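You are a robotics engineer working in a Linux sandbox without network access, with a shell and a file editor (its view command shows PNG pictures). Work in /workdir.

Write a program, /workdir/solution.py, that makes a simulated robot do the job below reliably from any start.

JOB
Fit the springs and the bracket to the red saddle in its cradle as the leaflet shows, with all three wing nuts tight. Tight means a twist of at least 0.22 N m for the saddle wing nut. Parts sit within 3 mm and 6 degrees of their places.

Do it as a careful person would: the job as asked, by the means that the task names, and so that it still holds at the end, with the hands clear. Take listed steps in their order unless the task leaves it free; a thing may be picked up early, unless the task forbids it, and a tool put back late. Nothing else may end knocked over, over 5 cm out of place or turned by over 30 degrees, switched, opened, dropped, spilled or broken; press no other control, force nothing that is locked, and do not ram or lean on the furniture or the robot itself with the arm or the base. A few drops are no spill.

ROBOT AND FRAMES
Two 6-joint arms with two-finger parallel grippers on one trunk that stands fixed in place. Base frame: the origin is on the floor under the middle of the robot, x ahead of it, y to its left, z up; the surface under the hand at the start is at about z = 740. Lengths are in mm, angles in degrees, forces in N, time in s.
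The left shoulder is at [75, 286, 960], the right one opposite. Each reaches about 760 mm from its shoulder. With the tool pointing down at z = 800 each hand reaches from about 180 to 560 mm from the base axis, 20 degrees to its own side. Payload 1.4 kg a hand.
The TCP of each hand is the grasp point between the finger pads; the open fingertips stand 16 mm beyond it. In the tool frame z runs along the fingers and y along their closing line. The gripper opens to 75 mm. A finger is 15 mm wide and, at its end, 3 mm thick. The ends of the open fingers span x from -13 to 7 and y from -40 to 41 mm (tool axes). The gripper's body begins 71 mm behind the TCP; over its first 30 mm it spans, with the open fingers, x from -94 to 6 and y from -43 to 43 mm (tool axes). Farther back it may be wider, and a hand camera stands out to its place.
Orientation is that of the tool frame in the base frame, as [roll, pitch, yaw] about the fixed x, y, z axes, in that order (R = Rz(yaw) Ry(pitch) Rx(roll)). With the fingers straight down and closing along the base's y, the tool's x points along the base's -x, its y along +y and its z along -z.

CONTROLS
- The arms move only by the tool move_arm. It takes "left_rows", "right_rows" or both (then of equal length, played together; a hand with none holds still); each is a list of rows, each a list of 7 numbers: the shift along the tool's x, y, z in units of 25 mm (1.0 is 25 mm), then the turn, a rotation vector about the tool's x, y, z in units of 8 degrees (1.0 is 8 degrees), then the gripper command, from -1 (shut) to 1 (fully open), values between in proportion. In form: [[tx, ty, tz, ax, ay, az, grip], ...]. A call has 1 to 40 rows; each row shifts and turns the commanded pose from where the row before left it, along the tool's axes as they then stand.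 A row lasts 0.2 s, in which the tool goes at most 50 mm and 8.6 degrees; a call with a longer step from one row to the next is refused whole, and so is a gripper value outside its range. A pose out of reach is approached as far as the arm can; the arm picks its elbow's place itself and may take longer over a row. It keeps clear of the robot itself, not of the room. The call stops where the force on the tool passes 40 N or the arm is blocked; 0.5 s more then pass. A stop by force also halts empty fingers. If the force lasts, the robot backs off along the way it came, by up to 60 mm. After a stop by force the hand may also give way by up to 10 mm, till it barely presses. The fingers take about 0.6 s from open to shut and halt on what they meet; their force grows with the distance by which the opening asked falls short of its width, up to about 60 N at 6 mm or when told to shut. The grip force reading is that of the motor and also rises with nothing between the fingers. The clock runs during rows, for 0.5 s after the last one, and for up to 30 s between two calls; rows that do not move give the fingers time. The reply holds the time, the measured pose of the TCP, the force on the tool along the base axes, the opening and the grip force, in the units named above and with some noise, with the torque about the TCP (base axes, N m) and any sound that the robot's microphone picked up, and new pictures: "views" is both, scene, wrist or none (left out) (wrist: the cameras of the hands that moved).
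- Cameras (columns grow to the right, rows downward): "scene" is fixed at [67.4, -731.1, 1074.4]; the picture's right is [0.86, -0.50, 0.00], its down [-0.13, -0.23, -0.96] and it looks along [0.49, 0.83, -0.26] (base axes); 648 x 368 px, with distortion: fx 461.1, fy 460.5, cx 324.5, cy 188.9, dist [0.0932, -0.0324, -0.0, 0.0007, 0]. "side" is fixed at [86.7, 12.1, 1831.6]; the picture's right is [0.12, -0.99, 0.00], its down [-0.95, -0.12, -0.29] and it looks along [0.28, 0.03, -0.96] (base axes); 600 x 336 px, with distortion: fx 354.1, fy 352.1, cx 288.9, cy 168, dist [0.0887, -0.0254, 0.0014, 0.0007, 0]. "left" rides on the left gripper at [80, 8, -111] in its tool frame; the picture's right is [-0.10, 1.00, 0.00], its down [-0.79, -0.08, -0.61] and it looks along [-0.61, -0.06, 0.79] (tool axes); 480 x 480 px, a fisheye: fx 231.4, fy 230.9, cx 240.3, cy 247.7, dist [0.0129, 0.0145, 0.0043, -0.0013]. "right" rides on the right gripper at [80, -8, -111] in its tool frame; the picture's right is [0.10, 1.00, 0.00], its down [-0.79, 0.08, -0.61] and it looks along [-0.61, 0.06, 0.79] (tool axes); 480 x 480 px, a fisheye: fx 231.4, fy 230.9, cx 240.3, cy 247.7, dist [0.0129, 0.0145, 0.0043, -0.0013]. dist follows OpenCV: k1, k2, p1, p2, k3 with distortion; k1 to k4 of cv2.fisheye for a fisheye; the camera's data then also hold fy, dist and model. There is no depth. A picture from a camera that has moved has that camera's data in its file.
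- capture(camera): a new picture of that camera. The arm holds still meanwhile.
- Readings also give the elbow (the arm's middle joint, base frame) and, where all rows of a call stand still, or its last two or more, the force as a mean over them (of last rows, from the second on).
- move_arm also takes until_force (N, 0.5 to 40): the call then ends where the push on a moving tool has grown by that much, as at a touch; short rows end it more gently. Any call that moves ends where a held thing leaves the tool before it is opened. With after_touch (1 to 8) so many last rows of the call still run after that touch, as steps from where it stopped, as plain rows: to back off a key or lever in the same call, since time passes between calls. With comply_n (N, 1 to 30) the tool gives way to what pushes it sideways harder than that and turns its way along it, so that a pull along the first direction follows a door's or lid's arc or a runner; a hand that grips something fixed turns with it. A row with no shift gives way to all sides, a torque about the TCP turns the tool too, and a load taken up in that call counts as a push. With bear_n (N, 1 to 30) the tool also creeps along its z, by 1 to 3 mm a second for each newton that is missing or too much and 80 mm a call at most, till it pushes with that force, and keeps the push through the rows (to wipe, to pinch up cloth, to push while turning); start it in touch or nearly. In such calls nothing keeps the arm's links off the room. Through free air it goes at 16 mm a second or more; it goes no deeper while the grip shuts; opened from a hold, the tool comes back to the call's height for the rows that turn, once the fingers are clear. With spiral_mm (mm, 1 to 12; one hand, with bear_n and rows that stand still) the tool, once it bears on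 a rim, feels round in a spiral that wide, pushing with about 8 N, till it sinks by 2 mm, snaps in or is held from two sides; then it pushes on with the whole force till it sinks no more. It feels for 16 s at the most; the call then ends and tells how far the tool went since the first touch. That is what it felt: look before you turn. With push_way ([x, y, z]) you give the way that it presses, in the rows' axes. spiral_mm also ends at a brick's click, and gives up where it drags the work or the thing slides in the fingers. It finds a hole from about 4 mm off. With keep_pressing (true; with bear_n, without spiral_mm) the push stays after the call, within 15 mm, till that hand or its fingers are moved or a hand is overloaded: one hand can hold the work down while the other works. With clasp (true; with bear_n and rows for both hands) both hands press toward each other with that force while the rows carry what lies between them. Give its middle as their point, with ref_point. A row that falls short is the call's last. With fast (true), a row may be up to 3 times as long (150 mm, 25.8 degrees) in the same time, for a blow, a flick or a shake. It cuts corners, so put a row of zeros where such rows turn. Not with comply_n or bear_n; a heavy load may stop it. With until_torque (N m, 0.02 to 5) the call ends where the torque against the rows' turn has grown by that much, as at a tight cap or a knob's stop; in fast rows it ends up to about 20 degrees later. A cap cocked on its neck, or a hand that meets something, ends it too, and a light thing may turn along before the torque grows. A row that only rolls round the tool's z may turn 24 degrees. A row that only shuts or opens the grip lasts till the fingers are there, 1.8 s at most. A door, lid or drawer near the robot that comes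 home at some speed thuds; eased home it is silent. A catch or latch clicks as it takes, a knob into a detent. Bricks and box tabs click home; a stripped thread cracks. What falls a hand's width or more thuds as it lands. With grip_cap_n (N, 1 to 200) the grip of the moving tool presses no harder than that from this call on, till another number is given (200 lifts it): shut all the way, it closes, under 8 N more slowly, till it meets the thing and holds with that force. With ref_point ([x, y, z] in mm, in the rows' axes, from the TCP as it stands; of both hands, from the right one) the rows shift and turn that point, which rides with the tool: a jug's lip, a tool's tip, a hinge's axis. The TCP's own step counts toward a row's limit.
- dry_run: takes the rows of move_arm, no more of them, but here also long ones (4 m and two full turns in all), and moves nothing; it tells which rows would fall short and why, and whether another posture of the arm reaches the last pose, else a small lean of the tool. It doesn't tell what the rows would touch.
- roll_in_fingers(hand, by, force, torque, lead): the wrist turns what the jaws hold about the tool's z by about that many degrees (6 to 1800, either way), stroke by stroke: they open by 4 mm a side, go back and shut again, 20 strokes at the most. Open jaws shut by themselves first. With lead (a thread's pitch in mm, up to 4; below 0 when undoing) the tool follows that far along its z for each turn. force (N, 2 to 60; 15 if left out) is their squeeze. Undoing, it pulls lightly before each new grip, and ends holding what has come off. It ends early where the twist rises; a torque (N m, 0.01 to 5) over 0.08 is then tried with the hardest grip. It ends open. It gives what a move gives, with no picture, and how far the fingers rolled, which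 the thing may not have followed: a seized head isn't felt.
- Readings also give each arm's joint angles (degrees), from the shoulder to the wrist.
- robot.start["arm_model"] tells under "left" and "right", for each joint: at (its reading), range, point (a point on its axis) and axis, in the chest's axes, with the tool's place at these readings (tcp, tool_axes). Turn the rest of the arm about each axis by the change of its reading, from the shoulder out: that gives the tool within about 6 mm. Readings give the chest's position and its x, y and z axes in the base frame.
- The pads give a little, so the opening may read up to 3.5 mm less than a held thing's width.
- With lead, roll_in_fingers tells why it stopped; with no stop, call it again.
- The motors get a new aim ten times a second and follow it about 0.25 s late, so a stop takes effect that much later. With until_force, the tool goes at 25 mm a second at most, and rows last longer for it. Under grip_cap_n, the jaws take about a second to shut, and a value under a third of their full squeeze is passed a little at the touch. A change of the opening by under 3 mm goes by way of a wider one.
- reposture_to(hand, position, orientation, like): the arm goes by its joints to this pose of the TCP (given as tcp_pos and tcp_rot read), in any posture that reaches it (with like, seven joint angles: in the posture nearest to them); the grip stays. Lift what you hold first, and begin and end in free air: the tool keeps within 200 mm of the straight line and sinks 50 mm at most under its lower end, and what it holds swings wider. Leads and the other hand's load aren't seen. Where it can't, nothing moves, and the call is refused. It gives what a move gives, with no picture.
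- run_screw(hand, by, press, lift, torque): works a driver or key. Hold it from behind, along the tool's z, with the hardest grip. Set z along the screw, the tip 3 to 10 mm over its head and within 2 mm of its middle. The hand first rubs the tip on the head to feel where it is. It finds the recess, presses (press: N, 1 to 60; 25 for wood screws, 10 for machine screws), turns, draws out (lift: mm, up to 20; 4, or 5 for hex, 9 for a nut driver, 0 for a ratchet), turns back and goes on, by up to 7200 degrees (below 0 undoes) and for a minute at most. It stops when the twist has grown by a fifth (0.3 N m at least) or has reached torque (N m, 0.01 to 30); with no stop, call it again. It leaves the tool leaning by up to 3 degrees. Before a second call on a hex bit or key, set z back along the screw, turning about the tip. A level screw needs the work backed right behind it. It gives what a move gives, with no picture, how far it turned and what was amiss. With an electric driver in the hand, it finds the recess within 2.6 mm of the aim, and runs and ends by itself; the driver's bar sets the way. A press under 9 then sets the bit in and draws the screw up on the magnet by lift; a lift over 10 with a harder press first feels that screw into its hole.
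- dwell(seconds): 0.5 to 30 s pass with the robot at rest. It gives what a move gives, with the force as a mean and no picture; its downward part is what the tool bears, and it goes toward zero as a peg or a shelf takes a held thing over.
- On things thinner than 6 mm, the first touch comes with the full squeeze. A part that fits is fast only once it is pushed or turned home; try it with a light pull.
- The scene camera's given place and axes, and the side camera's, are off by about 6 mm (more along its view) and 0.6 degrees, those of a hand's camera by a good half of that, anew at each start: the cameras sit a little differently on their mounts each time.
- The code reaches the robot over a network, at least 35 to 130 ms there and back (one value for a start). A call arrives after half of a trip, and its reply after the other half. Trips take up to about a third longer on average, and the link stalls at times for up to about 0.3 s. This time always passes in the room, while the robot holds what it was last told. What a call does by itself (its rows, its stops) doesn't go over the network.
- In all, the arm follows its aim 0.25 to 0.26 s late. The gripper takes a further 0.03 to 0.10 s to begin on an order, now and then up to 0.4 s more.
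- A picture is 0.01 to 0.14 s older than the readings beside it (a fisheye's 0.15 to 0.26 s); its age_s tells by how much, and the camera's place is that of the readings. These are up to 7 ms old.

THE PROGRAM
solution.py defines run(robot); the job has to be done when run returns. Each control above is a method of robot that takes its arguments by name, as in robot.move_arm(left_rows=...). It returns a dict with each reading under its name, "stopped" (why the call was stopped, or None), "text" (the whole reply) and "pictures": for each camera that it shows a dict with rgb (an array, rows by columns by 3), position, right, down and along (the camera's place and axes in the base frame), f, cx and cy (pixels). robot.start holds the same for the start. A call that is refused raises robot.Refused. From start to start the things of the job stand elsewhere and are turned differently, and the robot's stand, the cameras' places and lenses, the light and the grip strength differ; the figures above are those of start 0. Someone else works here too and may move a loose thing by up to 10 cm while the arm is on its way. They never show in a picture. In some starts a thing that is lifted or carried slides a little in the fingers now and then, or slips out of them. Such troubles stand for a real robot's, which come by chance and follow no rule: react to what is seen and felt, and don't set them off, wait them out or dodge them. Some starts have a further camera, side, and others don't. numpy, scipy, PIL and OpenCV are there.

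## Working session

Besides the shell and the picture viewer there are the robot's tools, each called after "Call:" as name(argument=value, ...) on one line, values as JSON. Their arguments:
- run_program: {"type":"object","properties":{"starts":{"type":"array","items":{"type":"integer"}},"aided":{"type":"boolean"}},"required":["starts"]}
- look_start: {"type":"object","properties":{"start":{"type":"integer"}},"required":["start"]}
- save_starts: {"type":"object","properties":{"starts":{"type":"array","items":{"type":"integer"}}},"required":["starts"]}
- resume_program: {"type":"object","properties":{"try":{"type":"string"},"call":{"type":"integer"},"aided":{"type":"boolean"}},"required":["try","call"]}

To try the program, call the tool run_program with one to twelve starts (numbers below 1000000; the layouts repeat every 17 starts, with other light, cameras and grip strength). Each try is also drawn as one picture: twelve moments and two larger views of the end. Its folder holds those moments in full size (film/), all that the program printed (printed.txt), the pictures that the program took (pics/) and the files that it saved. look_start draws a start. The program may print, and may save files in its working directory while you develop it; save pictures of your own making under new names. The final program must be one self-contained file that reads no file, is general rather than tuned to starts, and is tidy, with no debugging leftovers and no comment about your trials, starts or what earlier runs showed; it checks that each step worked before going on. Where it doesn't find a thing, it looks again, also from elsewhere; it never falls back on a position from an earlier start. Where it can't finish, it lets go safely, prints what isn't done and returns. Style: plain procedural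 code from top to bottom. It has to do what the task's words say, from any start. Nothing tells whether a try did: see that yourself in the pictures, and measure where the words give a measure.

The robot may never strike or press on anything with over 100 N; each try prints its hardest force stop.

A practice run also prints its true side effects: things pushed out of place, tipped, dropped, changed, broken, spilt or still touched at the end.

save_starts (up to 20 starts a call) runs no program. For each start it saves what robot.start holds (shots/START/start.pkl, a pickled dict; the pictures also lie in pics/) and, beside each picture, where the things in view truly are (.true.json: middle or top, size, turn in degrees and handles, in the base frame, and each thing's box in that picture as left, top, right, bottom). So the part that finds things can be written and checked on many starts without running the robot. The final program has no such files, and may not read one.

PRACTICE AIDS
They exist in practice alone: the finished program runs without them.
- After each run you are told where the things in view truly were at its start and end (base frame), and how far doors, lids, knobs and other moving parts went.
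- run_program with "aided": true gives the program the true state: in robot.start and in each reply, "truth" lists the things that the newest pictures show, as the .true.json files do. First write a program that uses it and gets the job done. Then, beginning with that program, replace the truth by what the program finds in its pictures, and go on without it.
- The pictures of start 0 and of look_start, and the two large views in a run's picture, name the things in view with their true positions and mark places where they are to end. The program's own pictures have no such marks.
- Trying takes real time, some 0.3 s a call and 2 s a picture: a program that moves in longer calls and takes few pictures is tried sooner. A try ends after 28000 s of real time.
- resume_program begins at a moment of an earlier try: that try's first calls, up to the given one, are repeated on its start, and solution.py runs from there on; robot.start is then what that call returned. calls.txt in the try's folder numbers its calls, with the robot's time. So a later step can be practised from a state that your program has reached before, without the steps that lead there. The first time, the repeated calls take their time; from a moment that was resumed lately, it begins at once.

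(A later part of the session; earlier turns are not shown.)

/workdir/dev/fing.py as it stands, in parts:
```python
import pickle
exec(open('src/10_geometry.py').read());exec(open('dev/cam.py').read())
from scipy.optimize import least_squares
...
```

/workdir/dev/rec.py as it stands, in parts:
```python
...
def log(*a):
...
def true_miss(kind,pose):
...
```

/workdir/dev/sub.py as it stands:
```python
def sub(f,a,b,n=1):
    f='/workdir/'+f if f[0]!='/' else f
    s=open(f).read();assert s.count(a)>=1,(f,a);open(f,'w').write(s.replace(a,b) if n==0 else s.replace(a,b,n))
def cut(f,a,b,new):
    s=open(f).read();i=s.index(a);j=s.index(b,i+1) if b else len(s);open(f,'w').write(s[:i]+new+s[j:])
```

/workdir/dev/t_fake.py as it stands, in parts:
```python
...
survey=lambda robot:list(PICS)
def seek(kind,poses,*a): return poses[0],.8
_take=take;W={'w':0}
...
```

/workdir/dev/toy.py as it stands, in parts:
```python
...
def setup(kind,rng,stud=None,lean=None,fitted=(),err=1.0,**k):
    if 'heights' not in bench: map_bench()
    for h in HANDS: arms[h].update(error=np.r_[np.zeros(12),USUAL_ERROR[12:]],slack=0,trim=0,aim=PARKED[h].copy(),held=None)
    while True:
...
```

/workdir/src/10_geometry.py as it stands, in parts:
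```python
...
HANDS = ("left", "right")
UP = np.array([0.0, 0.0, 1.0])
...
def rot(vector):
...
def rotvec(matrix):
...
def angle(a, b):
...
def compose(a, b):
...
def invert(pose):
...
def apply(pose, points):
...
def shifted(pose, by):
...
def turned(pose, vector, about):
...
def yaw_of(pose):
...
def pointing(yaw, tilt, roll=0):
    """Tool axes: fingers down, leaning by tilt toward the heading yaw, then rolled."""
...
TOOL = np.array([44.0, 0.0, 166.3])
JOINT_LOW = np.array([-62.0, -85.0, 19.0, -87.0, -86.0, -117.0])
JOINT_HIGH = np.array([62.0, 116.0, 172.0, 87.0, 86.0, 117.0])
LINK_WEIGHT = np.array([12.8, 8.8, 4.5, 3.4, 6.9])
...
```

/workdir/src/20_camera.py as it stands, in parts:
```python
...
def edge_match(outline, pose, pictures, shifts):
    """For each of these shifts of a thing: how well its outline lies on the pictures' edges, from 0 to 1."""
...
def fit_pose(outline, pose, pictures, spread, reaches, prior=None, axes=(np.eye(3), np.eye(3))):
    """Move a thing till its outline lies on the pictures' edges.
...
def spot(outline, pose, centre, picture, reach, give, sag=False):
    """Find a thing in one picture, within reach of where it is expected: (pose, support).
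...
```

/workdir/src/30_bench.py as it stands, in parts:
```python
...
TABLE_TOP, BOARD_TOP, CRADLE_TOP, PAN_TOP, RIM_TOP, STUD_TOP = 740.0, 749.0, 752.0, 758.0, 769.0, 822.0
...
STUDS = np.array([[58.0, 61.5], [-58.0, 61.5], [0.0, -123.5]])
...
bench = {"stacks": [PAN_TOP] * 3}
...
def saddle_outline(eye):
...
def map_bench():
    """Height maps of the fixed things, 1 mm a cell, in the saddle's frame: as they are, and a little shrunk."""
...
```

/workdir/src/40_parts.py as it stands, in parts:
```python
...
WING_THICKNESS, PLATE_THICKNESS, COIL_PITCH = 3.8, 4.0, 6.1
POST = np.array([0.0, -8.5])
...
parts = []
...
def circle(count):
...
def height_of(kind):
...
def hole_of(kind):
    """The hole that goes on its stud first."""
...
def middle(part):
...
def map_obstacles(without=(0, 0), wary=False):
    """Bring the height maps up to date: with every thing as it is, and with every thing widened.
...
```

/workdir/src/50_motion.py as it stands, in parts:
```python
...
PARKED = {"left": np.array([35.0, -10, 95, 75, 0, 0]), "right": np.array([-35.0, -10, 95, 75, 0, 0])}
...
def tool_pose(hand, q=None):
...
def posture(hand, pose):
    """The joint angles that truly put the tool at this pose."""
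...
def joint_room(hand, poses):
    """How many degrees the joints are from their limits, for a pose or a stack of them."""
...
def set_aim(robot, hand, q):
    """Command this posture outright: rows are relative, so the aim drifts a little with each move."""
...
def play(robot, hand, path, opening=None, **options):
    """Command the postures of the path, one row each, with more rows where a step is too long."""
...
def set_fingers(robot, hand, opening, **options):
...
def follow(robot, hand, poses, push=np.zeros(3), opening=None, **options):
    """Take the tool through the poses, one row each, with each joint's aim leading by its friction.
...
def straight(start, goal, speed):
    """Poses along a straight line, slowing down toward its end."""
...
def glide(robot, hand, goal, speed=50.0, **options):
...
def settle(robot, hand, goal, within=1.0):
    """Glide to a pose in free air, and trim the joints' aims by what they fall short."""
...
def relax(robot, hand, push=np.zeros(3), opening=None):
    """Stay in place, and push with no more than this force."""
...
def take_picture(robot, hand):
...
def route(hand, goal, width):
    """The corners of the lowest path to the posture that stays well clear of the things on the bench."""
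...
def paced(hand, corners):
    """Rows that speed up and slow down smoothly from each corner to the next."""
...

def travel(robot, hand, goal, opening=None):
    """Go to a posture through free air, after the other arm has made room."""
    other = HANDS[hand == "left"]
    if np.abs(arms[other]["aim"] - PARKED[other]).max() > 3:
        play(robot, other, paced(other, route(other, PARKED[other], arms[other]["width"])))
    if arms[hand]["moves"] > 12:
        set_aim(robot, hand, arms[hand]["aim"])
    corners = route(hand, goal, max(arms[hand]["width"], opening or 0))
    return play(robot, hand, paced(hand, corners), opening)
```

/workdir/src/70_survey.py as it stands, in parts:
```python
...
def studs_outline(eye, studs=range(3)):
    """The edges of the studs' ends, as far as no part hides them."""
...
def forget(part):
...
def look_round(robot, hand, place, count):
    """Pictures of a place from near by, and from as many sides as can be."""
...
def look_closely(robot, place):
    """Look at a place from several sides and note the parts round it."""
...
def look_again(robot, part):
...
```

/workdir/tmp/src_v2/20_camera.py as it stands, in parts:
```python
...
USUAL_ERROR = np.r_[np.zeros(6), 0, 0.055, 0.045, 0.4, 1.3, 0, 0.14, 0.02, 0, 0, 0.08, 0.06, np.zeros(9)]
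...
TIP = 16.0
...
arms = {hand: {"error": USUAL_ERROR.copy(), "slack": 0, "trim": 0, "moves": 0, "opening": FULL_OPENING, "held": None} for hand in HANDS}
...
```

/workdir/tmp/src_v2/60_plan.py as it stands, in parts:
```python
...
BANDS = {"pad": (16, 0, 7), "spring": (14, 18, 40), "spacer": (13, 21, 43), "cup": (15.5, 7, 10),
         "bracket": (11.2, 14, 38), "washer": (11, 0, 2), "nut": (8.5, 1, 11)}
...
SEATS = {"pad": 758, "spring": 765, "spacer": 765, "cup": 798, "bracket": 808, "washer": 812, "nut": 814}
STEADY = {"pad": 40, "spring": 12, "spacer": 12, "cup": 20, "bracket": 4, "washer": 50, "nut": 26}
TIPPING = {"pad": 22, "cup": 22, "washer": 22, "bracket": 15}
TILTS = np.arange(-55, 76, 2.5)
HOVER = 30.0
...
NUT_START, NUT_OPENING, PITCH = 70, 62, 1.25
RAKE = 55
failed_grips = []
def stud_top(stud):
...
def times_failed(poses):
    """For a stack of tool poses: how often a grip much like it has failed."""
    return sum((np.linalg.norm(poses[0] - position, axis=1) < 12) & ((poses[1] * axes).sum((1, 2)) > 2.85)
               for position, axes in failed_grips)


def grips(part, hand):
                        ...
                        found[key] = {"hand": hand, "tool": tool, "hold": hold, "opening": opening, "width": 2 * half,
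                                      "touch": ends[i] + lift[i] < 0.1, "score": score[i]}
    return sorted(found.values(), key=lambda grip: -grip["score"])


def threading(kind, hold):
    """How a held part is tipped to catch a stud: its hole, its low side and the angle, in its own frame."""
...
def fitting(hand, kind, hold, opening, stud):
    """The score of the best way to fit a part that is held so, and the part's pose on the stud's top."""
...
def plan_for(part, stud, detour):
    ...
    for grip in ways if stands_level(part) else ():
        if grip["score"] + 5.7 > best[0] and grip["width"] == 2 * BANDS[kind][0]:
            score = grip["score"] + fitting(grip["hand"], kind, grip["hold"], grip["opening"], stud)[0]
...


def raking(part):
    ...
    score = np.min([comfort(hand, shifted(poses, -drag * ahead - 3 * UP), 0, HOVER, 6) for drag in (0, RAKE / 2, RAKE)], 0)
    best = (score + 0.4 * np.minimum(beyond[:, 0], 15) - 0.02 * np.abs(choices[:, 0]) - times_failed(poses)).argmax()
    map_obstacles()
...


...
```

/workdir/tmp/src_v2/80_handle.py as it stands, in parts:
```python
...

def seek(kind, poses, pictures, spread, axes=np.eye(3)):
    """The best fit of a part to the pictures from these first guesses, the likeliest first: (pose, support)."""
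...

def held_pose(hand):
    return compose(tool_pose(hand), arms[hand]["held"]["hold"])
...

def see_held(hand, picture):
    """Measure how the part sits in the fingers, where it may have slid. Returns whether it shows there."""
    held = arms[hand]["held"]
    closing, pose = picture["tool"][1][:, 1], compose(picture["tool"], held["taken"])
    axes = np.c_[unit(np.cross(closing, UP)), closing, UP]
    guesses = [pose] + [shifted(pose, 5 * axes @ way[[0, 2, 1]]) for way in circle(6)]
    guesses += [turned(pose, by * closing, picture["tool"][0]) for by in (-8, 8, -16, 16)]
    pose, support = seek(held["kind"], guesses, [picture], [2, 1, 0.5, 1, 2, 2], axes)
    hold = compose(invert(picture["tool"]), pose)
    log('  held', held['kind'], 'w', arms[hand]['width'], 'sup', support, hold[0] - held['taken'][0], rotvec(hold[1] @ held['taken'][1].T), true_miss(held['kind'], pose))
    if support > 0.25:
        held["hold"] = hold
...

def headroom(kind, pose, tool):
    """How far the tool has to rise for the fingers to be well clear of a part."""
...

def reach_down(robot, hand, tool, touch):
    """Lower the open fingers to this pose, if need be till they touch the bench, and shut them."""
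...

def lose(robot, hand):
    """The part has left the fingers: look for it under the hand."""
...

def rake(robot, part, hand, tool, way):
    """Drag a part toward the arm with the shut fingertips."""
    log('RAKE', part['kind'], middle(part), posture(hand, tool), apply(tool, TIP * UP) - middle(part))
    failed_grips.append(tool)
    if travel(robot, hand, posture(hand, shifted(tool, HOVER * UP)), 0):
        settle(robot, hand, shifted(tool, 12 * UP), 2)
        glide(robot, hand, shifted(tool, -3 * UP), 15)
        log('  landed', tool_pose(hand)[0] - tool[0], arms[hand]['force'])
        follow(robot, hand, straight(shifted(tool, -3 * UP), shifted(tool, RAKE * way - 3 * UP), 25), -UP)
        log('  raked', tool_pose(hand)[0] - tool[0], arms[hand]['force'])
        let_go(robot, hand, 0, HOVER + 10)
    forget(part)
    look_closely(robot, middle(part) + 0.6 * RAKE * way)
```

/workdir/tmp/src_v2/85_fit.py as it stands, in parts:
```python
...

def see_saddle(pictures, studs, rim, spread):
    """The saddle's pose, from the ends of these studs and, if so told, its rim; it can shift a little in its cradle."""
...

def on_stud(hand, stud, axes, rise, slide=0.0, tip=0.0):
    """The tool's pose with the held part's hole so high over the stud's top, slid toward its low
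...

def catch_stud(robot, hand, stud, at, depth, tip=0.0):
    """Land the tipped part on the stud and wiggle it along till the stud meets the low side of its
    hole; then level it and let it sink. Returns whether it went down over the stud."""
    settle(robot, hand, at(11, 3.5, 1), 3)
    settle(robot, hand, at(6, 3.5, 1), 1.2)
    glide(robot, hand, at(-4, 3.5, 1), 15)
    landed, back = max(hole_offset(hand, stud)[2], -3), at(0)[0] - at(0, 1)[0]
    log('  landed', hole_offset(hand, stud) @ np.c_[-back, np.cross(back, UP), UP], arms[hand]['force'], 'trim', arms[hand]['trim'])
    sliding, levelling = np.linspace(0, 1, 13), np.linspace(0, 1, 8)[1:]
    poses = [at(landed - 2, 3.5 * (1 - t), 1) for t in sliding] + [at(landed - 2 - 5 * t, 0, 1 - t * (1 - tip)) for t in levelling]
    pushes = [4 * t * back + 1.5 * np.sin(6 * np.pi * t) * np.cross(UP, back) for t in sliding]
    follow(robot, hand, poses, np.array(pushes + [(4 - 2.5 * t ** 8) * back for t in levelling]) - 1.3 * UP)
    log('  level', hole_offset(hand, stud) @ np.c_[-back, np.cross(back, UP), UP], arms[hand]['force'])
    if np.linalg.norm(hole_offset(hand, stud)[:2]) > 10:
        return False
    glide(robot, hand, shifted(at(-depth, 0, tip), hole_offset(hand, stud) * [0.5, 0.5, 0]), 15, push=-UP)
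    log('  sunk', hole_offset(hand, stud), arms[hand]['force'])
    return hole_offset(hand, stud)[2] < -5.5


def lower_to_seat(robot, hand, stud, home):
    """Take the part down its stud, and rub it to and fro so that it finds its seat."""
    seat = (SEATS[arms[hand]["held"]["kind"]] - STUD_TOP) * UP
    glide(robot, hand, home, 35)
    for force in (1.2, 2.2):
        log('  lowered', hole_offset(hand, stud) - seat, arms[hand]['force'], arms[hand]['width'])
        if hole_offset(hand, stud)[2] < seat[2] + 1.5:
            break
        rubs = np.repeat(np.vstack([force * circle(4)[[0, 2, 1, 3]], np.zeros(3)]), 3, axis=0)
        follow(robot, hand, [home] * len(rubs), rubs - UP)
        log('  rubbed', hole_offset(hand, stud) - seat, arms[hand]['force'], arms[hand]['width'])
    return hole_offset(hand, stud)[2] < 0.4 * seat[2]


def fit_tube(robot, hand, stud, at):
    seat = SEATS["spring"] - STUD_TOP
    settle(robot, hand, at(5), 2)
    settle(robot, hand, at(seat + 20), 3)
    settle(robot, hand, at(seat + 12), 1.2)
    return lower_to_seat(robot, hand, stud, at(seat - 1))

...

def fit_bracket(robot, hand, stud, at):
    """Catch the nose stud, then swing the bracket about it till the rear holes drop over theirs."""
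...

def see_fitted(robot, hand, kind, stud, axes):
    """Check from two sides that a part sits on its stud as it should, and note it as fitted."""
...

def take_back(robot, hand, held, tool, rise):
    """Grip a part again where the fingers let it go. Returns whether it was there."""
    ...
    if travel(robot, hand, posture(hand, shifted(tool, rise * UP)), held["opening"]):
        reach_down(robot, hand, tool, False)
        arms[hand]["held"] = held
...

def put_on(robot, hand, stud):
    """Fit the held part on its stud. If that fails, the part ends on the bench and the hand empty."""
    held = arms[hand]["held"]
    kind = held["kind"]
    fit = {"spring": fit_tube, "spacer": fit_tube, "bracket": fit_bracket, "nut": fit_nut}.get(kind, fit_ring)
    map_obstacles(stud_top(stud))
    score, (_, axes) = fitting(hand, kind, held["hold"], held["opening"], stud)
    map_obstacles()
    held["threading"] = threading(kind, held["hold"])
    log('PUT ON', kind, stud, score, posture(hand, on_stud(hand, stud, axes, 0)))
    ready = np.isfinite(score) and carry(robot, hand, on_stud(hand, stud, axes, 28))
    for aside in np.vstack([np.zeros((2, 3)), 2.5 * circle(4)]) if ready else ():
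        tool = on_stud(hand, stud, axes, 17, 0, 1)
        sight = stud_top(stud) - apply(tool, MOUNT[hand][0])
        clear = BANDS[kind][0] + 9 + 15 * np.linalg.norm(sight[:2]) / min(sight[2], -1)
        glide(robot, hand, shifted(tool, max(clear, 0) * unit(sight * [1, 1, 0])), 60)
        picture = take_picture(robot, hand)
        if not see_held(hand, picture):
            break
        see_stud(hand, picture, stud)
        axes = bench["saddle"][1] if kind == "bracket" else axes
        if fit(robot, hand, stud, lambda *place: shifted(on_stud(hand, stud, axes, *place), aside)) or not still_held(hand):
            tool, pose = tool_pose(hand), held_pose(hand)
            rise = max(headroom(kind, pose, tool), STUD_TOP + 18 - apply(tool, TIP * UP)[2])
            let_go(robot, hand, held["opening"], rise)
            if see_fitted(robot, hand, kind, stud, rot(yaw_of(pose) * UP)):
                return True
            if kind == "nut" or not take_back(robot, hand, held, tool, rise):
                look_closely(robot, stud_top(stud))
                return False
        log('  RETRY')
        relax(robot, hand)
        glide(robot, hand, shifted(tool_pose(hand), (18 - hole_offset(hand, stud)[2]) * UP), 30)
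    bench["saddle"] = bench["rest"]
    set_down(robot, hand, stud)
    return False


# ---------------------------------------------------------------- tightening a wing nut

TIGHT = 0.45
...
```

```bash
cd /workdir && cat > tmp/ed.py <<'EOF'
import sys;sys.path.insert(0,'dev')
from sub import sub,cut
sub('src/10_geometry.py','[-62.0, -85.0,','[-58.0, -45.0,');sub('src/10_geometry.py','[62.0, 116.0','[58.0, 116.0')
cut('src/50_motion.py','def travel(',None,'''def travel(robot, hand, goal, opening=None):
    """Go to a posture through free air, after the other arm has made room. Returns whether it got there."""
    other = HANDS[hand == "left"]
    for _ in range(2):
        if np.abs(arms[other]["aim"] - PARKED[other]).max() > 3:
            play(robot, other, paced(other, route(other, PARKED[other], arms[other]["width"])))
    if arms[hand]["moves"] > 12:
        set_aim(robot, hand, arms[hand]["aim"])
    corners = route(hand, goal, max(arms[hand]["width"], opening or 0))
    return play(robot, hand, paced(hand, corners), opening)


''')
sub('src/60_plan.py','axis=1) < 12) & ((poses','axis=1) < 25) & ((poses')
sub('src/60_plan.py','''"touch": ends[i] + lift[i] < 0.1, "score": score[i]}''','''"press": (ends[i] + lift[i] < 0.1) * (3.5 if depth[i] < 3.5 else 1.5), "score": score[i]}''')
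sub('src/60_plan.py','''        if grip["score"] + 5.7 > best[0] and grip["width"] == 2 * BANDS[kind][0]:''','''        if grip["score"] + 5.7 > best[0] and grip["width"] == 2 * BANDS[kind][0] and angle(grip["tool"][1][:, 2], -UP) < 41:''')
sub('src/60_plan.py','''TIPPING = {"pad": 22, "cup": 22, "washer": 22, "bracket": 15}
''','''# How far a part is tipped to catch its stud, and how far beside the stud its hole first lands.
TIPPING = {"pad": 22, "cup": 22, "washer": 22, "bracket": 15}
LANDING = {"pad": 8, "cup": 5, "washer": 7, "bracket": 6}
''')
sub('src/60_plan.py','''    best = (score + 0.4 * np.minimum(beyond[:, 0], 15) - 0.02''','''    hook = np.minimum(body[:, 2].max() + 3 - tips[:, 2], 8)
    best = (score + hook + 0.2 * beyond[:, 0] - 0.02''')

cut('src/80_handle.py','def seek(','def held_pose','''def spot_part(kind, pose, picture, tilting, sag=False):
    """The pose of a part that the picture shows near this one, or None. A spring's outline is too
    blurred to tell small shifts."""
    give = [tilting, tilting, 3 if kind in ("nut", "bracket") else 1e-3]
    found, support = spot(partial(part_outline, kind), pose, np.mean(BANDS[kind][1:]) * UP, picture, 8, give, sag)
    log('  spot', kind, found[0] - pose[0], rotvec(found[1] @ pose[1].T), 'sup', support, true_miss(kind, found))
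    if kind == "spring" and np.linalg.norm(found[0] - pose[0]) < 4:
        return pose if support > 0.18 else None
    return found if support > 0.3 else None


def see_loose(part, picture):
    """Touch up a loose part's place. Returns whether the picture shows it there, or a close look just has."""
    found = spot_part(part["kind"], part["pose"], picture, 1e-3)
    part["pose"] = found or part["pose"]
    return found is not None or part["checked"]


''')
cut('src/80_handle.py','def see_held(','def headroom','''def see_held(hand, picture):
    """Measure how the part sits in the fingers, where it may have slid. Returns whether it shows there."""
    held = arms[hand]["held"]
    tilting = 1.5 if held["kind"] == "bracket" else 1e-3 if held["level"] else 3
    found = spot_part(held["kind"], compose(picture["tool"], held["hold"]), picture, tilting, True)
    if found:
        held["hold"] = compose(invert(picture["tool"]), found)
    return found is not None and still_held(hand)


''')
cut('src/80_handle.py','def reach_down(','def lose(','''def reach_down(robot, hand, tool, press):
    """Lower the open fingers to this pose, if need be till they press on the bench, and shut them."""
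    settle(robot, hand, shifted(tool, 15 * UP), 3)
    settle(robot, hand, shifted(tool, 8 * UP), 1.5)
    glide(robot, hand, shifted(tool, -3 * bool(press) * UP), 20)
    if press:
        follow(robot, hand, [shifted(tool, -3 * UP)], -2 * UP)
    log('  down', tool_pose(hand)[0] - tool[0], arms[hand]['force'], 'trim', arms[hand]['trim'])
    relax(robot, hand, -press * UP)
    set_fingers(robot, hand, 0)


def take(robot, part, grip):
    """Pick a part up. If that fails, the hand ends empty and the part is looked for again."""
    hand, from_part = grip["hand"], compose(invert(part["pose"]), grip["tool"])
    rise = headroom(part["kind"], part["pose"], grip["tool"])
    if not travel(robot, hand, posture(hand, shifted(grip["tool"], rise * UP)), grip["opening"]):
        failed_grips.append(grip["tool"])
    elif see_loose(part, take_picture(robot, hand)):
        tool = compose(part["pose"], from_part)
        tool = tool if joint_room(hand, tool) > 0 else grip["tool"]
        reach_down(robot, hand, tool, grip["press"])
        log('  shut', arms[hand]['width'], grip['width'], tool_pose(hand)[0] - tool[0], arms[hand]['force'])
        position, axes = compose(invert(tool_pose(hand)), compose(tool, grip["hold"]))
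        hold = np.array([position[0], grip["hold"][0][1], position[2]]), axes
        arms[hand]["held"] = dict(grip, kind=part["kind"], hold=hold, tool=tool, level=stands_level(part))
        if still_held(hand):
            glide(robot, hand, shifted(tool, HOVER * UP))
            log('  lifted', tool_pose(hand)[0] - tool[0], arms[hand]['force'], arms[hand]['width'])
            if see_held(hand, take_picture(robot, hand)):
                forget(part)
                map_obstacles()
                return True
            if arms[hand]["width"] > 1:
                glide(robot, hand, tool, 20)
        failed_grips.append(tool)
        let_go(robot, hand, max(grip["opening"], arms[hand]["width"] + 6), rise)
    look_again(robot, part)
    return False


''')
cut('src/80_handle.py','def rake(',None,'''def rake(robot, part, hand, tool, way):
    """Drag a part toward the arm with the shut fingertips."""
    log('RAKE', part['kind'], middle(part), posture(hand, tool), apply(tool, TIP * UP) - middle(part), 'tilt', angle(tool[1][:, 2], -UP))
    failed_grips.append(tool)
    if travel(robot, hand, posture(hand, shifted(tool, HOVER * UP))):
        set_fingers(robot, hand, 0)
        settle(robot, hand, shifted(tool, 12 * UP), 2)
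        glide(robot, hand, shifted(tool, -3 * UP), 15)
        log('  landed', tool_pose(hand)[0] - tool[0], arms[hand]['force'])
        take_picture(robot, hand)#DEV
        follow(robot, hand, straight(tool, shifted(tool, RAKE * way - 3 * UP), 20), -3 * UP)
        log('  raked', tool_pose(hand)[0] - tool[0], arms[hand]['force'])
        take_picture(robot, hand)#DEV
        let_go(robot, hand, 0, HOVER + 10)
    forget(part)
    look_closely(robot, middle(part) + 0.6 * RAKE * way)


''')

cut('src/85_fit.py','def see_saddle(','def on_stud(','''def see_saddle(pictures, spread=(1, 1, 0.5, 1e-3, 1e-3, 0.3)):
    """The saddle's pose, from its rim and the studs' ends; it can shift a little in its cradle."""
    pose, support = fit_pose(lambda eye: saddle_outline(eye) + studs_outline(eye), bench["rest"], pictures, spread, [6, 4, 2, 1.5])
    log('  saddle', pose[0] - bench['rest'][0], rotvec(pose[1])[2], 'sup', support)
    return pose if support > 0.2 else bench["rest"]


def see_stud(hand, picture):
    """Find the studs anew, as this hand sees them from here past the part that it holds."""
    held = arms[hand]["held"]
    bench["saddle"] = see_saddle([hidden_by(picture, {"kind": held["kind"], "pose": compose(picture["tool"], held["hold"])})])


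''')
cut('src/85_fit.py','def catch_stud(','def fit_bracket(','''def catch_stud(robot, hand, stud, at, depth, tip=0.0):
    """Land the tipped part on the stud and wiggle it along till the stud meets the low side of its
    hole; then level it and let it sink. Returns whether it went down over the stud."""
    beside = LANDING[arms[hand]["held"]["kind"]]
    settle(robot, hand, at(11, beside, 1), 3)
    settle(robot, hand, at(6, beside, 1), 1.2)
    glide(robot, hand, at(-7, beside, 1), 15)
    landed, back = max(hole_offset(hand, stud)[2], -5), at(0)[0] - at(0, 1)[0]
    log('  landed', hole_offset(hand, stud) @ np.c_[-back, np.cross(back, UP), UP], arms[hand]['force'], 'trim', arms[hand]['trim'])
    sliding, levelling = np.linspace(0, 1, 17), np.linspace(0, 1, 8)[1:]
    poses = [at(landed - 2, beside * (1 - t), 1) for t in sliding] + [at(landed - 2 - 5 * t, 0, 1 - t * (1 - tip)) for t in levelling]
    pushes = [4 * t * back + 1.5 * np.sin(8 * np.pi * t) * np.cross(UP, back) for t in sliding]
    follow(robot, hand, poses, np.array(pushes + [(4 - 2.5 * t ** 8) * back for t in levelling]) - 1.3 * UP)
    log('  level', hole_offset(hand, stud) @ np.c_[-back, np.cross(back, UP), UP], arms[hand]['force'])
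    if np.linalg.norm(hole_offset(hand, stud)[:2]) > 10:
        return False
    glide(robot, hand, shifted(at(-depth, 0, tip), hole_offset(hand, stud) * [0.5, 0.5, 0]), 15, push=-UP)
    log('  sunk', hole_offset(hand, stud), arms[hand]['force'])
    return hole_offset(hand, stud)[2] < -5.5


def rub(robot, hand, home, force):
    """Rub the held part to and fro under a light press, so that it works its way down to its seat."""
    pose = np.r_[home[0][:2], tool_pose(hand)[0][2] - 1], home[1]
    sweeps = np.vstack([np.outer(np.sin(np.linspace(0, 2 * np.pi, 11)[1:]), way) for way in np.eye(3)[:2]])
    follow(robot, hand, [pose] * len(sweeps), force * sweeps - 1.8 * UP)
    log('  rubbed', tool_pose(hand)[0] - home[0], arms[hand]['force'], arms[hand]['width'])


def fit_tube(robot, hand, stud, at):
    """Lower the spring or the spacer round the stud, and rub it onto the pad's boss."""
    seat = SEATS["spring"] - STUD_TOP
    settle(robot, hand, at(5), 2)
    settle(robot, hand, at(seat + 20), 3)
    if hole_offset(hand, stud)[2] > -15:
        return False
    settle(robot, hand, at(seat + 12), 1.2)
    glide(robot, hand, at(seat - 1), 25)
    log('  lowered', hole_offset(hand, stud) - seat * UP, arms[hand]['force'], arms[hand]['width'])
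    for _ in range(3):
        rub(robot, hand, at(seat), 3.5)
        if hole_offset(hand, stud)[2] < seat + 0.5:
            break
    return True


def fit_ring(robot, hand, stud, at):
    if not catch_stud(robot, hand, stud, at, 13):
        return False
    kind = arms[hand]["held"]["kind"]
    seat = SEATS[kind] - STUD_TOP
    home = shifted(at(seat - 1), hole_offset(hand, stud) * [0.5, 0.5, 0])
    for force in (1.5, 2.5, 3.5):
        glide(robot, hand, home, 35)
        log('  lowered', hole_offset(hand, stud) - seat * UP, arms[hand]['force'], arms[hand]['width'])
        if hole_offset(hand, stud)[2] < seat + 2:
            break
        rub(robot, hand, home, force)
    return hole_offset(hand, stud)[2] < -3.5 - height_of(kind)


''')
cut('src/85_fit.py','def see_fitted(','def take_back(','''def seated(part, pictures):
    """Whether the pictures show the part in its seat, and not riding beside and above it."""
    kind, seat = part["kind"], part["pose"]
    outline = partial(part_outline, kind)
    shifts = np.array([by * (way + UP) for by in (0, 1, 3.5, 5, 6.5) for way in circle(1 + int(6 * by))])
    match, near = edge_match(outline, seat, pictures, shifts), shifts[:, 2] < 2
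    pose, support = fit_pose(outline, seat, pictures, [2, 2, 2, 3, 3, 5 if kind in ("nut", "bracket") else 1e-3], [4, 3, 2, 1.5])
    off, tilt = pose[0] - seat[0], angle(pose[1][:, 2], UP)
    log('  seat', kind, off, 'tilt', tilt, 'sup', support, 'match', match[near].max(), match[~near].max(), true_miss(kind, seat))
    if kind in ("spring", "spacer"):
        return match[near].max() > max(0.33, match[~near].max() - 0.04)
    return (support > (0.3 if kind in ("nut", "bracket") else 0.42) and np.linalg.norm(off[:2]) < 3 and off[2] < 3
            and tilt < (2 if kind == "bracket" else 6))


def see_fitted(robot, hand, kind, stud, axes):
    """Check from two sides that a part sits on its stud as it should, and note it as fitted."""
    place = np.r_[POST if kind == "bracket" else STUDS[stud], STUD_TOP if kind == "nut" else SEATS[kind]]
    part, stacks = {"kind": kind, "pose": (apply(bench["rest"], place), axes), "stud": stud}, list(bench["stacks"])
    parts.append(part)
    for under in range(3) if kind == "bracket" else [stud]:
        bench["stacks"][under] = place[2] + (PLATE_THICKNESS if kind == "bracket" else height_of(kind))
    map_obstacles(wary=True)
    pictures = look_round(robot, hand, np.maximum(middle(part), [-np.inf, -np.inf, 790]), 2)
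    rest = bench["saddle"] = bench["rest"] = see_saddle(pictures, [2, 2, 1e-3, 1e-3, 1e-3, 1])
    for picture in pictures:
        picture["camera"] = compose(compose(rest, invert(see_saddle([picture]))), picture["camera"])
    part["pose"] = apply(rest, place), rest[1] if kind == "bracket" else axes
    fitted = seated(part, pictures)
    log('FITTED' if fitted else 'NOT FITTED', kind, stud, true_miss(kind, part['pose']))
    if not fitted:
        forget(part)
        bench["stacks"] = stacks
    map_obstacles()
    return fitted


''')
sub('src/85_fit.py','reach_down(robot, hand, tool, False)','reach_down(robot, hand, tool, 0)')
cut('src/85_fit.py','def put_on(',None,'''def put_on(robot, hand, stud):
    """Fit the held part on its stud. If that fails, the part ends on the bench and the hand empty."""
    held, releases_left = arms[hand]["held"], 3
    kind = held["kind"]
    fit = {"spring": fit_tube, "spacer": fit_tube, "bracket": fit_bracket, "nut": fit_nut}.get(kind, fit_ring)
    map_obstacles(stud_top(stud))
    score, (_, axes) = fitting(hand, kind, held["hold"], held["opening"], stud)
    map_obstacles()
    held["threading"] = threading(kind, held["hold"])
    log('PUT ON', kind, stud, score, posture(hand, on_stud(hand, stud, axes, 0)))
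    ready = np.isfinite(score) and carry(robot, hand, on_stud(hand, stud, axes, 28))
    for aside in np.vstack([np.zeros((2, 3)), 2.5 * circle(4)]) if ready else ():
        glide(robot, hand, on_stud(hand, stud, axes, 17, 0, 1), 60)
        picture = take_picture(robot, hand)
        if not see_held(hand, picture) or not releases_left:
            break
        see_stud(hand, picture)
        axes = bench["saddle"][1] if kind == "bracket" else axes
        if fit(robot, hand, stud, lambda *place: shifted(on_stud(hand, stud, axes, *place), aside)) or not still_held(hand):
            tool, pose = tool_pose(hand), held_pose(hand)
            rise = max(headroom(kind, pose, tool), STUD_TOP + 18 - apply(tool, TIP * UP)[2])
            let_go(robot, hand, held["opening"], rise)
            if see_fitted(robot, hand, kind, stud, rot(yaw_of(pose) * UP)):
                return True
            if kind == "nut" or not take_back(robot, hand, held, tool, rise):
                look_closely(robot, stud_top(stud))
                return False
            releases_left -= 1
        log('  RETRY')
        relax(robot, hand)
        glide(robot, hand, shifted(tool_pose(hand), (18 - hole_offset(hand, stud)[2]) * UP), 30)
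    bench["saddle"] = bench["rest"]
    set_down(robot, hand, stud)
    return False


# ---------------------------------------------------------------- tightening a wing nut
# Twists (N m) at the wrist: the one that ends a stroke, and the one that a tight nut has to bear.
SNUG, TIGHT = 0.2, 0.45


def pull_tight(robot, hand, axis):
    """Twist the gripped nut on in small steps, till the wrist bears the twist of a tight nut."""
    start = tool_pose(hand)
    for by in np.arange(1.5, 12, 1.0):
        follow(robot, hand, [turned(start, -by * UP, axis)] * 2)
        log('    twist', by, rotvec(tool_pose(hand)[1] @ start[1].T)[2], arms[hand]['torque'], arms[hand]['width'])
        if arms[hand]["torque"][2] > TIGHT:
            return True
    return False


def tighten(robot, nut):
    """Run the nut down stroke by stroke with a light grip, and pull it tight. Returns whether it took the twist."""
    stud, plan = nut["stud"], wrenching(nut["stud"])
    log('TIGHTEN', stud, plan)
    if plan is None:
        return False
    hand, tilt, least, greatest = plan
    wings, run_down, tight = yaw_of(nut["pose"]), NUT_START, False

    def place():
        return stud_top(stud) - min(run_down * PITCH / 360, STUD_TOP - SEATS["nut"]) * UP

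    def hand_yaw():
        return least + (yaw_of((None, tool_pose(hand)[1] @ pointing(least, tilt).T)) + 90) % 360 - 90

    def sweep(end, step):
        return [over_nut(place(), yaw, tilt) for yaw in np.linspace(hand_yaw(), end, int(abs(end - hand_yaw()) / step) + 2)[1:]]

    def square_to_wings():
        return min(greatest + 25 - (greatest + 25 - wings) % 90, greatest + 4)

    first = over_nut(place(), square_to_wings(), tilt)
    if not travel(robot, hand, posture(hand, shifted(first, (HOVER + 5) * UP)), NUT_OPENING):
        return False
    glide(robot, hand, first)
    for stroke in range(50):
        width = set_fingers(robot, hand, 0, grip_cap_n=12)
        start = hand_yaw()
        off = tool_pose(hand)[0] - over_nut(place(), start, tilt)[0]
        askew = (wings - start - 90 * (width > 28) + 90) % 180 - 90
        free = follow(robot, hand, sweep(least, 3 if run_down + start - least > 5.8 * 360 else 8.2), -0.5 * UP, until_torque=SNUG)
        run_down += start - hand_yaw()
        wings = hand_yaw() + 90 * (width > 28) + askew * (abs(askew) < 25)
        log('  stroke', stroke, 'w', width, arms[hand]['width'], 'askew', askew, 'by', start - hand_yaw(), 'short', hand_yaw() - least, 'turns', run_down / 360, off, arms[hand]['force'], arms[hand]['torque'][2])
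        if not free or arms[hand]["torque"][2] > SNUG or run_down > 6.5 * 360:
            gripped = 12 < set_fingers(robot, hand, 0, grip_cap_n=200) < 44
            tight = gripped and pull_tight(robot, hand, place()) and run_down > 4 * 360
            relax(robot, hand)
        if tight or run_down > 10 * 360:
            break
        set_fingers(robot, hand, NUT_OPENING)
        follow(robot, hand, sweep(square_to_wings(), 8.2))
    set_fingers(robot, hand, NUT_OPENING, grip_cap_n=200)
    glide(robot, hand, shifted(tool_pose(hand), (HOVER + 5) * UP))
    nut["pose"] = place(), rot(wings * UP)
    take_picture(robot, hand); log('TIGHT' if tight else 'NOT TIGHT', true_miss('nut', nut['pose']))#DEV
    return tight


''')
EOF
python tmp/ed.py && grep -n "touch\b\|\"taken\"\|seek(" src/*.py; grep -n "stroke\|twist" runs/013*/log.txt | cut -c1-200 | head -20
```

```text
runs/013_start210/log.txt:285:[616 1345]   stroke 0 w 39.40 by 120.99 short 0.48 turns 5.36 [-1.16 -1.14 -1.53] [-0.5 -0.8  0.1] 0.03
runs/013_start210/log.txt:287:[622 1363]   stroke 1 w 15.50 by 115.34 short 0.63 turns 5.68 [-1.51 -2.24 -0.65] [-1.6  0.1  0.5] 0.07
runs/013_start210/log.txt:289:[628 1389]   stroke 2 w 15.50 by 180.26 short 0.09 turns 6.18 [ 1.12 -1.13 -1.65] [-0.5 -0.5  0.4] 0.05
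runs/013_start210/log.txt:291:[634 1413]   stroke 3 w 15.50 by 177.37 short -0.00 turns 6.68 [ 1.98 -0.08 -1.05] [-2.4 -2.2  0.6] 0.05
runs/013_start210/log.txt:293:[640 1438]   stroke 4 w 19.50 by 177.25 short -0.09 turns 7.17 [ 1.98  3.15 -2.93] [-3.3 -1.5  1.6] 0.06
runs/013_start210/log.txt:295:[646 1466]   stroke 5 w 15.20 by 180.60 short -0.20 turns 7.67 [ 2.55  5.85 -2.67] [-1.9 -2.6  0.4] 0.09
runs/013_start210/log.txt:298:[653 1491]   stroke 6 w 7.80 by 124.49 short 55.62 turns 8.02 [ 9.74  9.6  -4.27] [-0.1  0.5  0.7] 0.19
runs/013_start210/log.txt:299:[654 1492]     twist 1.50 -0.41 [ 0.02 -0.2   0.26] 3.40
runs/013_start210/log.txt:300:[655 1493]     twist 2.50 -1.09 [ 0.06 -0.31  0.3 ] 3.40
runs/013_start210/log.txt:301:[656 1494]     twist 3.50 -1.92 [ 0.08 -0.35  0.37] 3.40
runs/013_start210/log.txt:302:[657 1495]     twist 4.50 -2.67 [ 0.11 -0.39  0.34] 3.70
runs/013_start210/log.txt:303:[658 1496]     twist 5.50 -3.81 [ 0.18 -0.49  0.39] 3.70
runs/013_start210/log.txt:304:[659 1498]     twist 6.50 -4.60 [ 0.18 -0.6   0.41] 3.70
runs/013_start210/log.txt:305:[660 1499]     twist 7.50 -5.72 [ 0.15 -0.59  0.41] 3.70
runs/013_start210/log.txt:306:[661 1500]     twist 8.50 -6.50 [ 0.22 -0.66  0.46] 4.00
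runs/013_start217/log.txt:471:[1058 2270]   stroke 0 w 15.50 by 68.33 short 0.46 turns 5.22 [-2.87  1.37 -2.61] [-0.2  0.2 -0.1] 0.06
runs/013_start217/log.txt:473:[1063 2279]   stroke 1 w 39.40 by 84.34 short 0.88 turns 5.45 [-1.28  0.33 -1.15] [-1.3  0.8  0.5] 0.11
runs/013_start217/log.txt:475:[1068 2293]   stroke 2 w 16.00 by 67.47 short 0.32 turns 5.64 [-0.08  0.2   0.76] [-0.7  0.9  0.4] 0.05
runs/013_start217/log.txt:477:[1073 2304]   stroke 3 w 15.50 by 49.17 short 0.48 turns 5.78 [-3.08  0.05 -3.67] [-2.1  1.   0.2] 0.07
runs/013_start217/log.txt:479:[1078 2316]   stroke 4 w 40.30 by 67.84 short 0.37 turns 5.96 [-0.68 -1.65  0.26] [-4.1  1.1  0.2] 0.04
```

```bash
cd /workdir && export OMP_NUM_THREADS=1 OPENBLAS_NUM_THREADS=1 && python - <<'EOF'
import sys;sys.path.insert(0,'dev')
from sub import sub,cut
sub('dev/t_fake.py',"def seek(kind,poses,*a): return poses[0],.8","""_sp,_se,_ss=spot_part,seated,see_saddle
def spot_part(kind,pose,*a): _sp(kind,pose,*a);return pose
def seated(*a): _se(*a);return True
def see_saddle(*a): _ss(*a);return bench['rest']""")
EOF
cat > tmp/t.py <<'EOF'
import sys;sys.path.insert(0,'dev')
import toy;from toy import *
kind=sys.argv[1];N=int(sys.argv[2]);ok=0;calls=0
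for seed in range(N):
    rng=np.random.default_rng(seed)
    fitted={'pad':(),'spring':('pad',),'spacer':('pad',),'cup':('pad','spring'),'washer':('pad','spring','cup'),'bracket':[('cup',0),('cup',1),('spacer',2)]}[kind]
    W,hand,st,axes=setup(kind,rng,stud=2 if kind=='bracket' else None,fitted=fitted,err=1.4)
    fit={"spring": fit_tube, "spacer": fit_tube, "bracket": fit_bracket}.get(kind, fit_ring)
    r=fit(W,hand,st,lambda *p:on_stud(hand,st,axes,*p));p=W.rel();d=apply(p,hole_of(kind))-[*STUDS[st],SEATS[kind]]
    good=np.hypot(*d[:2])<2.5 and d[2]<3;ok+=good and r;calls+=W.calls
    if not(good and r): print(seed,r,d,W.info,flush=True)
print(kind,ok,N,calls/N)
EOF
(for k in pad cup washer; do python tmp/t.py $k 30; done) > tmp/o1.txt 2>&1 &
(for k in spring spacer bracket; do python tmp/t.py $k 30; done) > tmp/o2.txt 2>&1; wait; cat tmp/o1.txt tmp/o2.txt
```

```text
Traceback (most recent call last):
  File "/workdir/tmp/t.py", line 7, in <module>
    W,hand,st,axes=setup(kind,rng,stud=2 if kind=='bracket' else None,fitted=fitted,err=1.4)
                   ~~~~~^^^^^^^^^^^^^^^^^^^^^^^^^^^^^^^^^^^^^^^^^^^^^^^^^^^^^^^^^^^^^^^^^^^^
  File "/workdir/dev/toy.py", line 75, in setup
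    if 'heights' not in bench: map_bench()
                               ~~~~~~~~~^^
  File "/workdir/src/30_bench.py", line 48, in map_bench
    heights[x + bench["frame"][0][0] < PLINTH_FRONT] = PLINTH_TOP
                ~~~~~^^^^^^^^^
KeyError: 'frame'
Traceback (most recent call last):
  File "/workdir/tmp/t.py", line 7, in <module>
    W,hand,st,axes=setup(kind,rng,stud=2 if kind=='bracket' else None,fitted=fitted,err=1.4)
                   ~~~~~^^^^^^^^^^^^^^^^^^^^^^^^^^^^^^^^^^^^^^^^^^^^^^^^^^^^^^^^^^^^^^^^^^^^
  File "/workdir/dev/toy.py", line 75, in setup
    if 'heights' not in bench: map_bench()
                               ~~~~~~~~~^^
  File "/workdir/src/30_bench.py", line 48, in map_bench
    heights[x + bench["frame"][0][0] < PLINTH_FRONT] = PLINTH_TOP
                ~~~~~^^^^^^^^^
KeyError: 'frame'
Traceback (most recent call last):
  File "/workdir/tmp/t.py", line 7, in <module>
    W,hand,st,axes=setup(kind,rng,stud=2 if kind=='bracket' else None,fitted=fitted,err=1.4)
                   ~~~~~^^^^^^^^^^^^^^^^^^^^^^^^^^^^^^^^^^^^^^^^^^^^^^^^^^^^^^^^^^^^^^^^^^^^
  File "/workdir/dev/toy.py", line 75, in setup
    if 'heights' not in bench: map_bench()
                               ~~~~~~~~~^^
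  File "/workdir/src/30_bench.py", line 48, in map_bench
    heights[x + bench["frame"][0][0] < PLINTH_FRONT] = PLINTH_TOP
                ~~~~~^^^^^^^^^
KeyError: 'frame'
Traceback (most recent call last):
  File "/workdir/tmp/t.py", line 7, in <module>
    W,hand,st,axes=setup(kind,rng,stud=2 if kind=='bracket' else None,fitted=fitted,err=1.4)
                   ~~~~~^^^^^^^^^^^^^^^^^^^^^^^^^^^^^^^^^^^^^^^^^^^^^^^^^^^^^^^^^^^^^^^^^^^^
  File "/workdir/dev/toy.py", line 75, in setup
    if 'heights' not in bench: map_bench()
                               ~~~~~~~~~^^
  File "/workdir/src/30_bench.py", line 48, in map_bench
    heights[x + bench["frame"][0][0] < PLINTH_FRONT] = PLINTH_TOP
                ~~~~~^^^^^^^^^
KeyError: 'frame'
Traceback (most recent call last):
  File "/workdir/tmp/t.py", line 7, in <module>
    W,hand,st,axes=setup(kind,rng,stud=2 if kind=='bracket' else None,fitted=fitted,err=1.4)
                   ~~~~~^^^^^^^^^^^^^^^^^^^^^^^^^^^^^^^^^^^^^^^^^^^^^^^^^^^^^^^^^^^^^^^^^^^^
  File "/workdir/dev/toy.py", line 75, in setup
    if 'heights' not in bench: map_bench()
                               ~~~~~~~~~^^
  File "/workdir/src/30_bench.py", line 48, in map_bench
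    heights[x + bench["frame"][0][0] < PLINTH_FRONT] = PLINTH_TOP
                ~~~~~^^^^^^^^^
KeyError: 'frame'
Traceback (most recent call last):
  File "/workdir/tmp/t.py", line 7, in <module>
    W,hand,st,axes=setup(kind,rng,stud=2 if kind=='bracket' else None,fitted=fitted,err=1.4)
                   ~~~~~^^^^^^^^^^^^^^^^^^^^^^^^^^^^^^^^^^^^^^^^^^^^^^^^^^^^^^^^^^^^^^^^^^^^
  File "/workdir/dev/toy.py", line 75, in setup
    if 'heights' not in bench: map_bench()
                               ~~~~~~~~~^^
  File "/workdir/src/30_bench.py", line 48, in map_bench
    heights[x + bench["frame"][0][0] < PLINTH_FRONT] = PLINTH_TOP
                ~~~~~^^^^^^^^^
KeyError: 'frame'
```

```bash
cd /workdir && export OMP_NUM_THREADS=1 OPENBLAS_NUM_THREADS=1 && python - <<'EOF'
import sys;sys.path.insert(0,'dev')
from sub import sub,cut
sub('dev/toy.py',"if 'heights' not in bench: map_bench()","if 'heights' not in bench: bench['frame']=(np.array([500.,0,0]),np.eye(3));map_bench()")
sub('dev/toy.py',"np.r_[np.zeros(12),USUAL_ERROR[12:]]","np.r_[np.zeros(12),USUAL_ERROR[12:-1],0]")
EOF
(for k in pad cup washer; do python tmp/t.py $k 30 2>&1 | tail -8; done) > tmp/o1.txt &
(for k in spring spacer bracket; do python tmp/t.py $k 30 2>&1 | tail -8; done) > tmp/o2.txt; wait; cat tmp/o1.txt tmp/o2.txt
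```

```text
18 False [18.46  7.7  59.33] l st0 r461 lean26 mu0.4 ch1 e[-0.4  1.5  0.7] q3 110
21 False [18.98  6.09 59.86] l st0 r400 lean24 mu0.6 ch0 e[-2.2  2.2  1.4] q3 127
24 False [-2.73  1.74 64.02] l st0 r443 lean20 mu0.8 ch1 e[ 1.  -1.8  1.4] q3 110
25 False [ 0.49 -6.19 64.29] l st1 r351 lean7 mu0.4 ch0 e[-0.8  3.1  2.7] q3 97
27 True [-0.28  0.18  3.75] r st1 r577 lean28 mu0.5 ch0 e[ 1.6 -0.6 -1.8] q3 90
28 False [ 0.55 -0.99 64.11] l st2 r475 lean12 mu0.9 ch0 e[-1.7  0.6 -0.6] q3 58
29 False [ 3.13  2.8  64.17] l st1 r296 lean1 mu0.7 ch0 e[-0.1  0.8 -0.9] q3 115
pad 17 30 7.233333333333333
0 True [-0.15 -0.29  3.01] l st0 r397 lean10 mu0.9 ch1 e[-0.2  1.9 -0.9] q3 86
4 False [  5.74 -12.25  17.91] l st2 r457 lean17 mu0.6 ch0 e[-0.  -1.2  1.1] q3 99
6 False [ 5.79 -5.82 24.07] l st1 r315 lean30 mu0.7 ch1 e[-1.5 -1.2  0.5] q3 135
12 False [ 2.41 19.13 13.56] l st0 r415 lean8 mu0.6 ch0 e[-1.8 -0.2  1.4] q3 84
16 False [ 2.08 -3.68 24.11] l st1 r413 lean24 mu0.9 ch1 e[-1.3 -0.3  1.6] q3 98
19 False [  0.38 -13.69  17.66] l st2 r430 lean25 mu0.7 ch0 e[-0.8  0.9  0.6] q3 95
21 False [13.31  2.76 18.29] l st0 r400 lean24 mu0.6 ch0 e[-2.2  2.2  1.4] q3 127
cup 23 30 7.7
0 False [ 0.01 -9.9  10.1 ] l st0 r397 lean10 mu0.9 ch1 e[-0.2  1.9 -0.9] q3 86
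4 False [ 4.93 -4.9  10.26] l st2 r457 lean17 mu0.6 ch0 e[-0.  -1.2  1.1] q3 99
6 False [ 0.65 -0.09  9.26] l st1 r315 lean30 mu0.7 ch1 e[-1.5 -1.2  0.5] q3 135
17 False [14.92  1.38  3.49] l st1 r344 lean21 mu0.4 ch1 e[-2.8  2.6  0.8] q3 140
18 False [13.29  7.13  3.2 ] l st0 r461 lean26 mu0.4 ch1 e[-0.4  1.5  0.7] q3 110
21 False [14.25  3.79  2.94] l st0 r400 lean24 mu0.6 ch0 e[-2.2  2.2  1.4] q3 127
24 False [-1.91  2.04 10.01] l st0 r443 lean20 mu0.8 ch1 e[ 1.  -1.8  1.4] q3 110
washer 23 30 7.033333333333333
17 True [ 4.93 -4.27  6.16] l st1 r344 lean21 mu0.4 ch1 e[-2.8  2.6  0.8] q3 121
21 True [-1.39 -2.33  7.73] l st0 r400 lean24 mu0.6 ch0 e[-2.2  2.2  1.4] q3 106
spring 28 30 7.433333333333334
17 True [ 4.95 -3.97  6.13] l st1 r344 lean21 mu0.4 ch1 e[-2.8  2.6  0.8] q3 121
21 True [5.85 2.21 6.33] l st0 r400 lean24 mu0.6 ch0 e[-2.2  2.2  1.4] q3 105
spacer 28 30 7.533333333333333
18 False [16.67  5.75 14.92] l st2 r449 lean3 mu0.8 ch1 e[ 1.3 -0.5  0.8] q3 64
bracket 29 30 8.433333333333334
```

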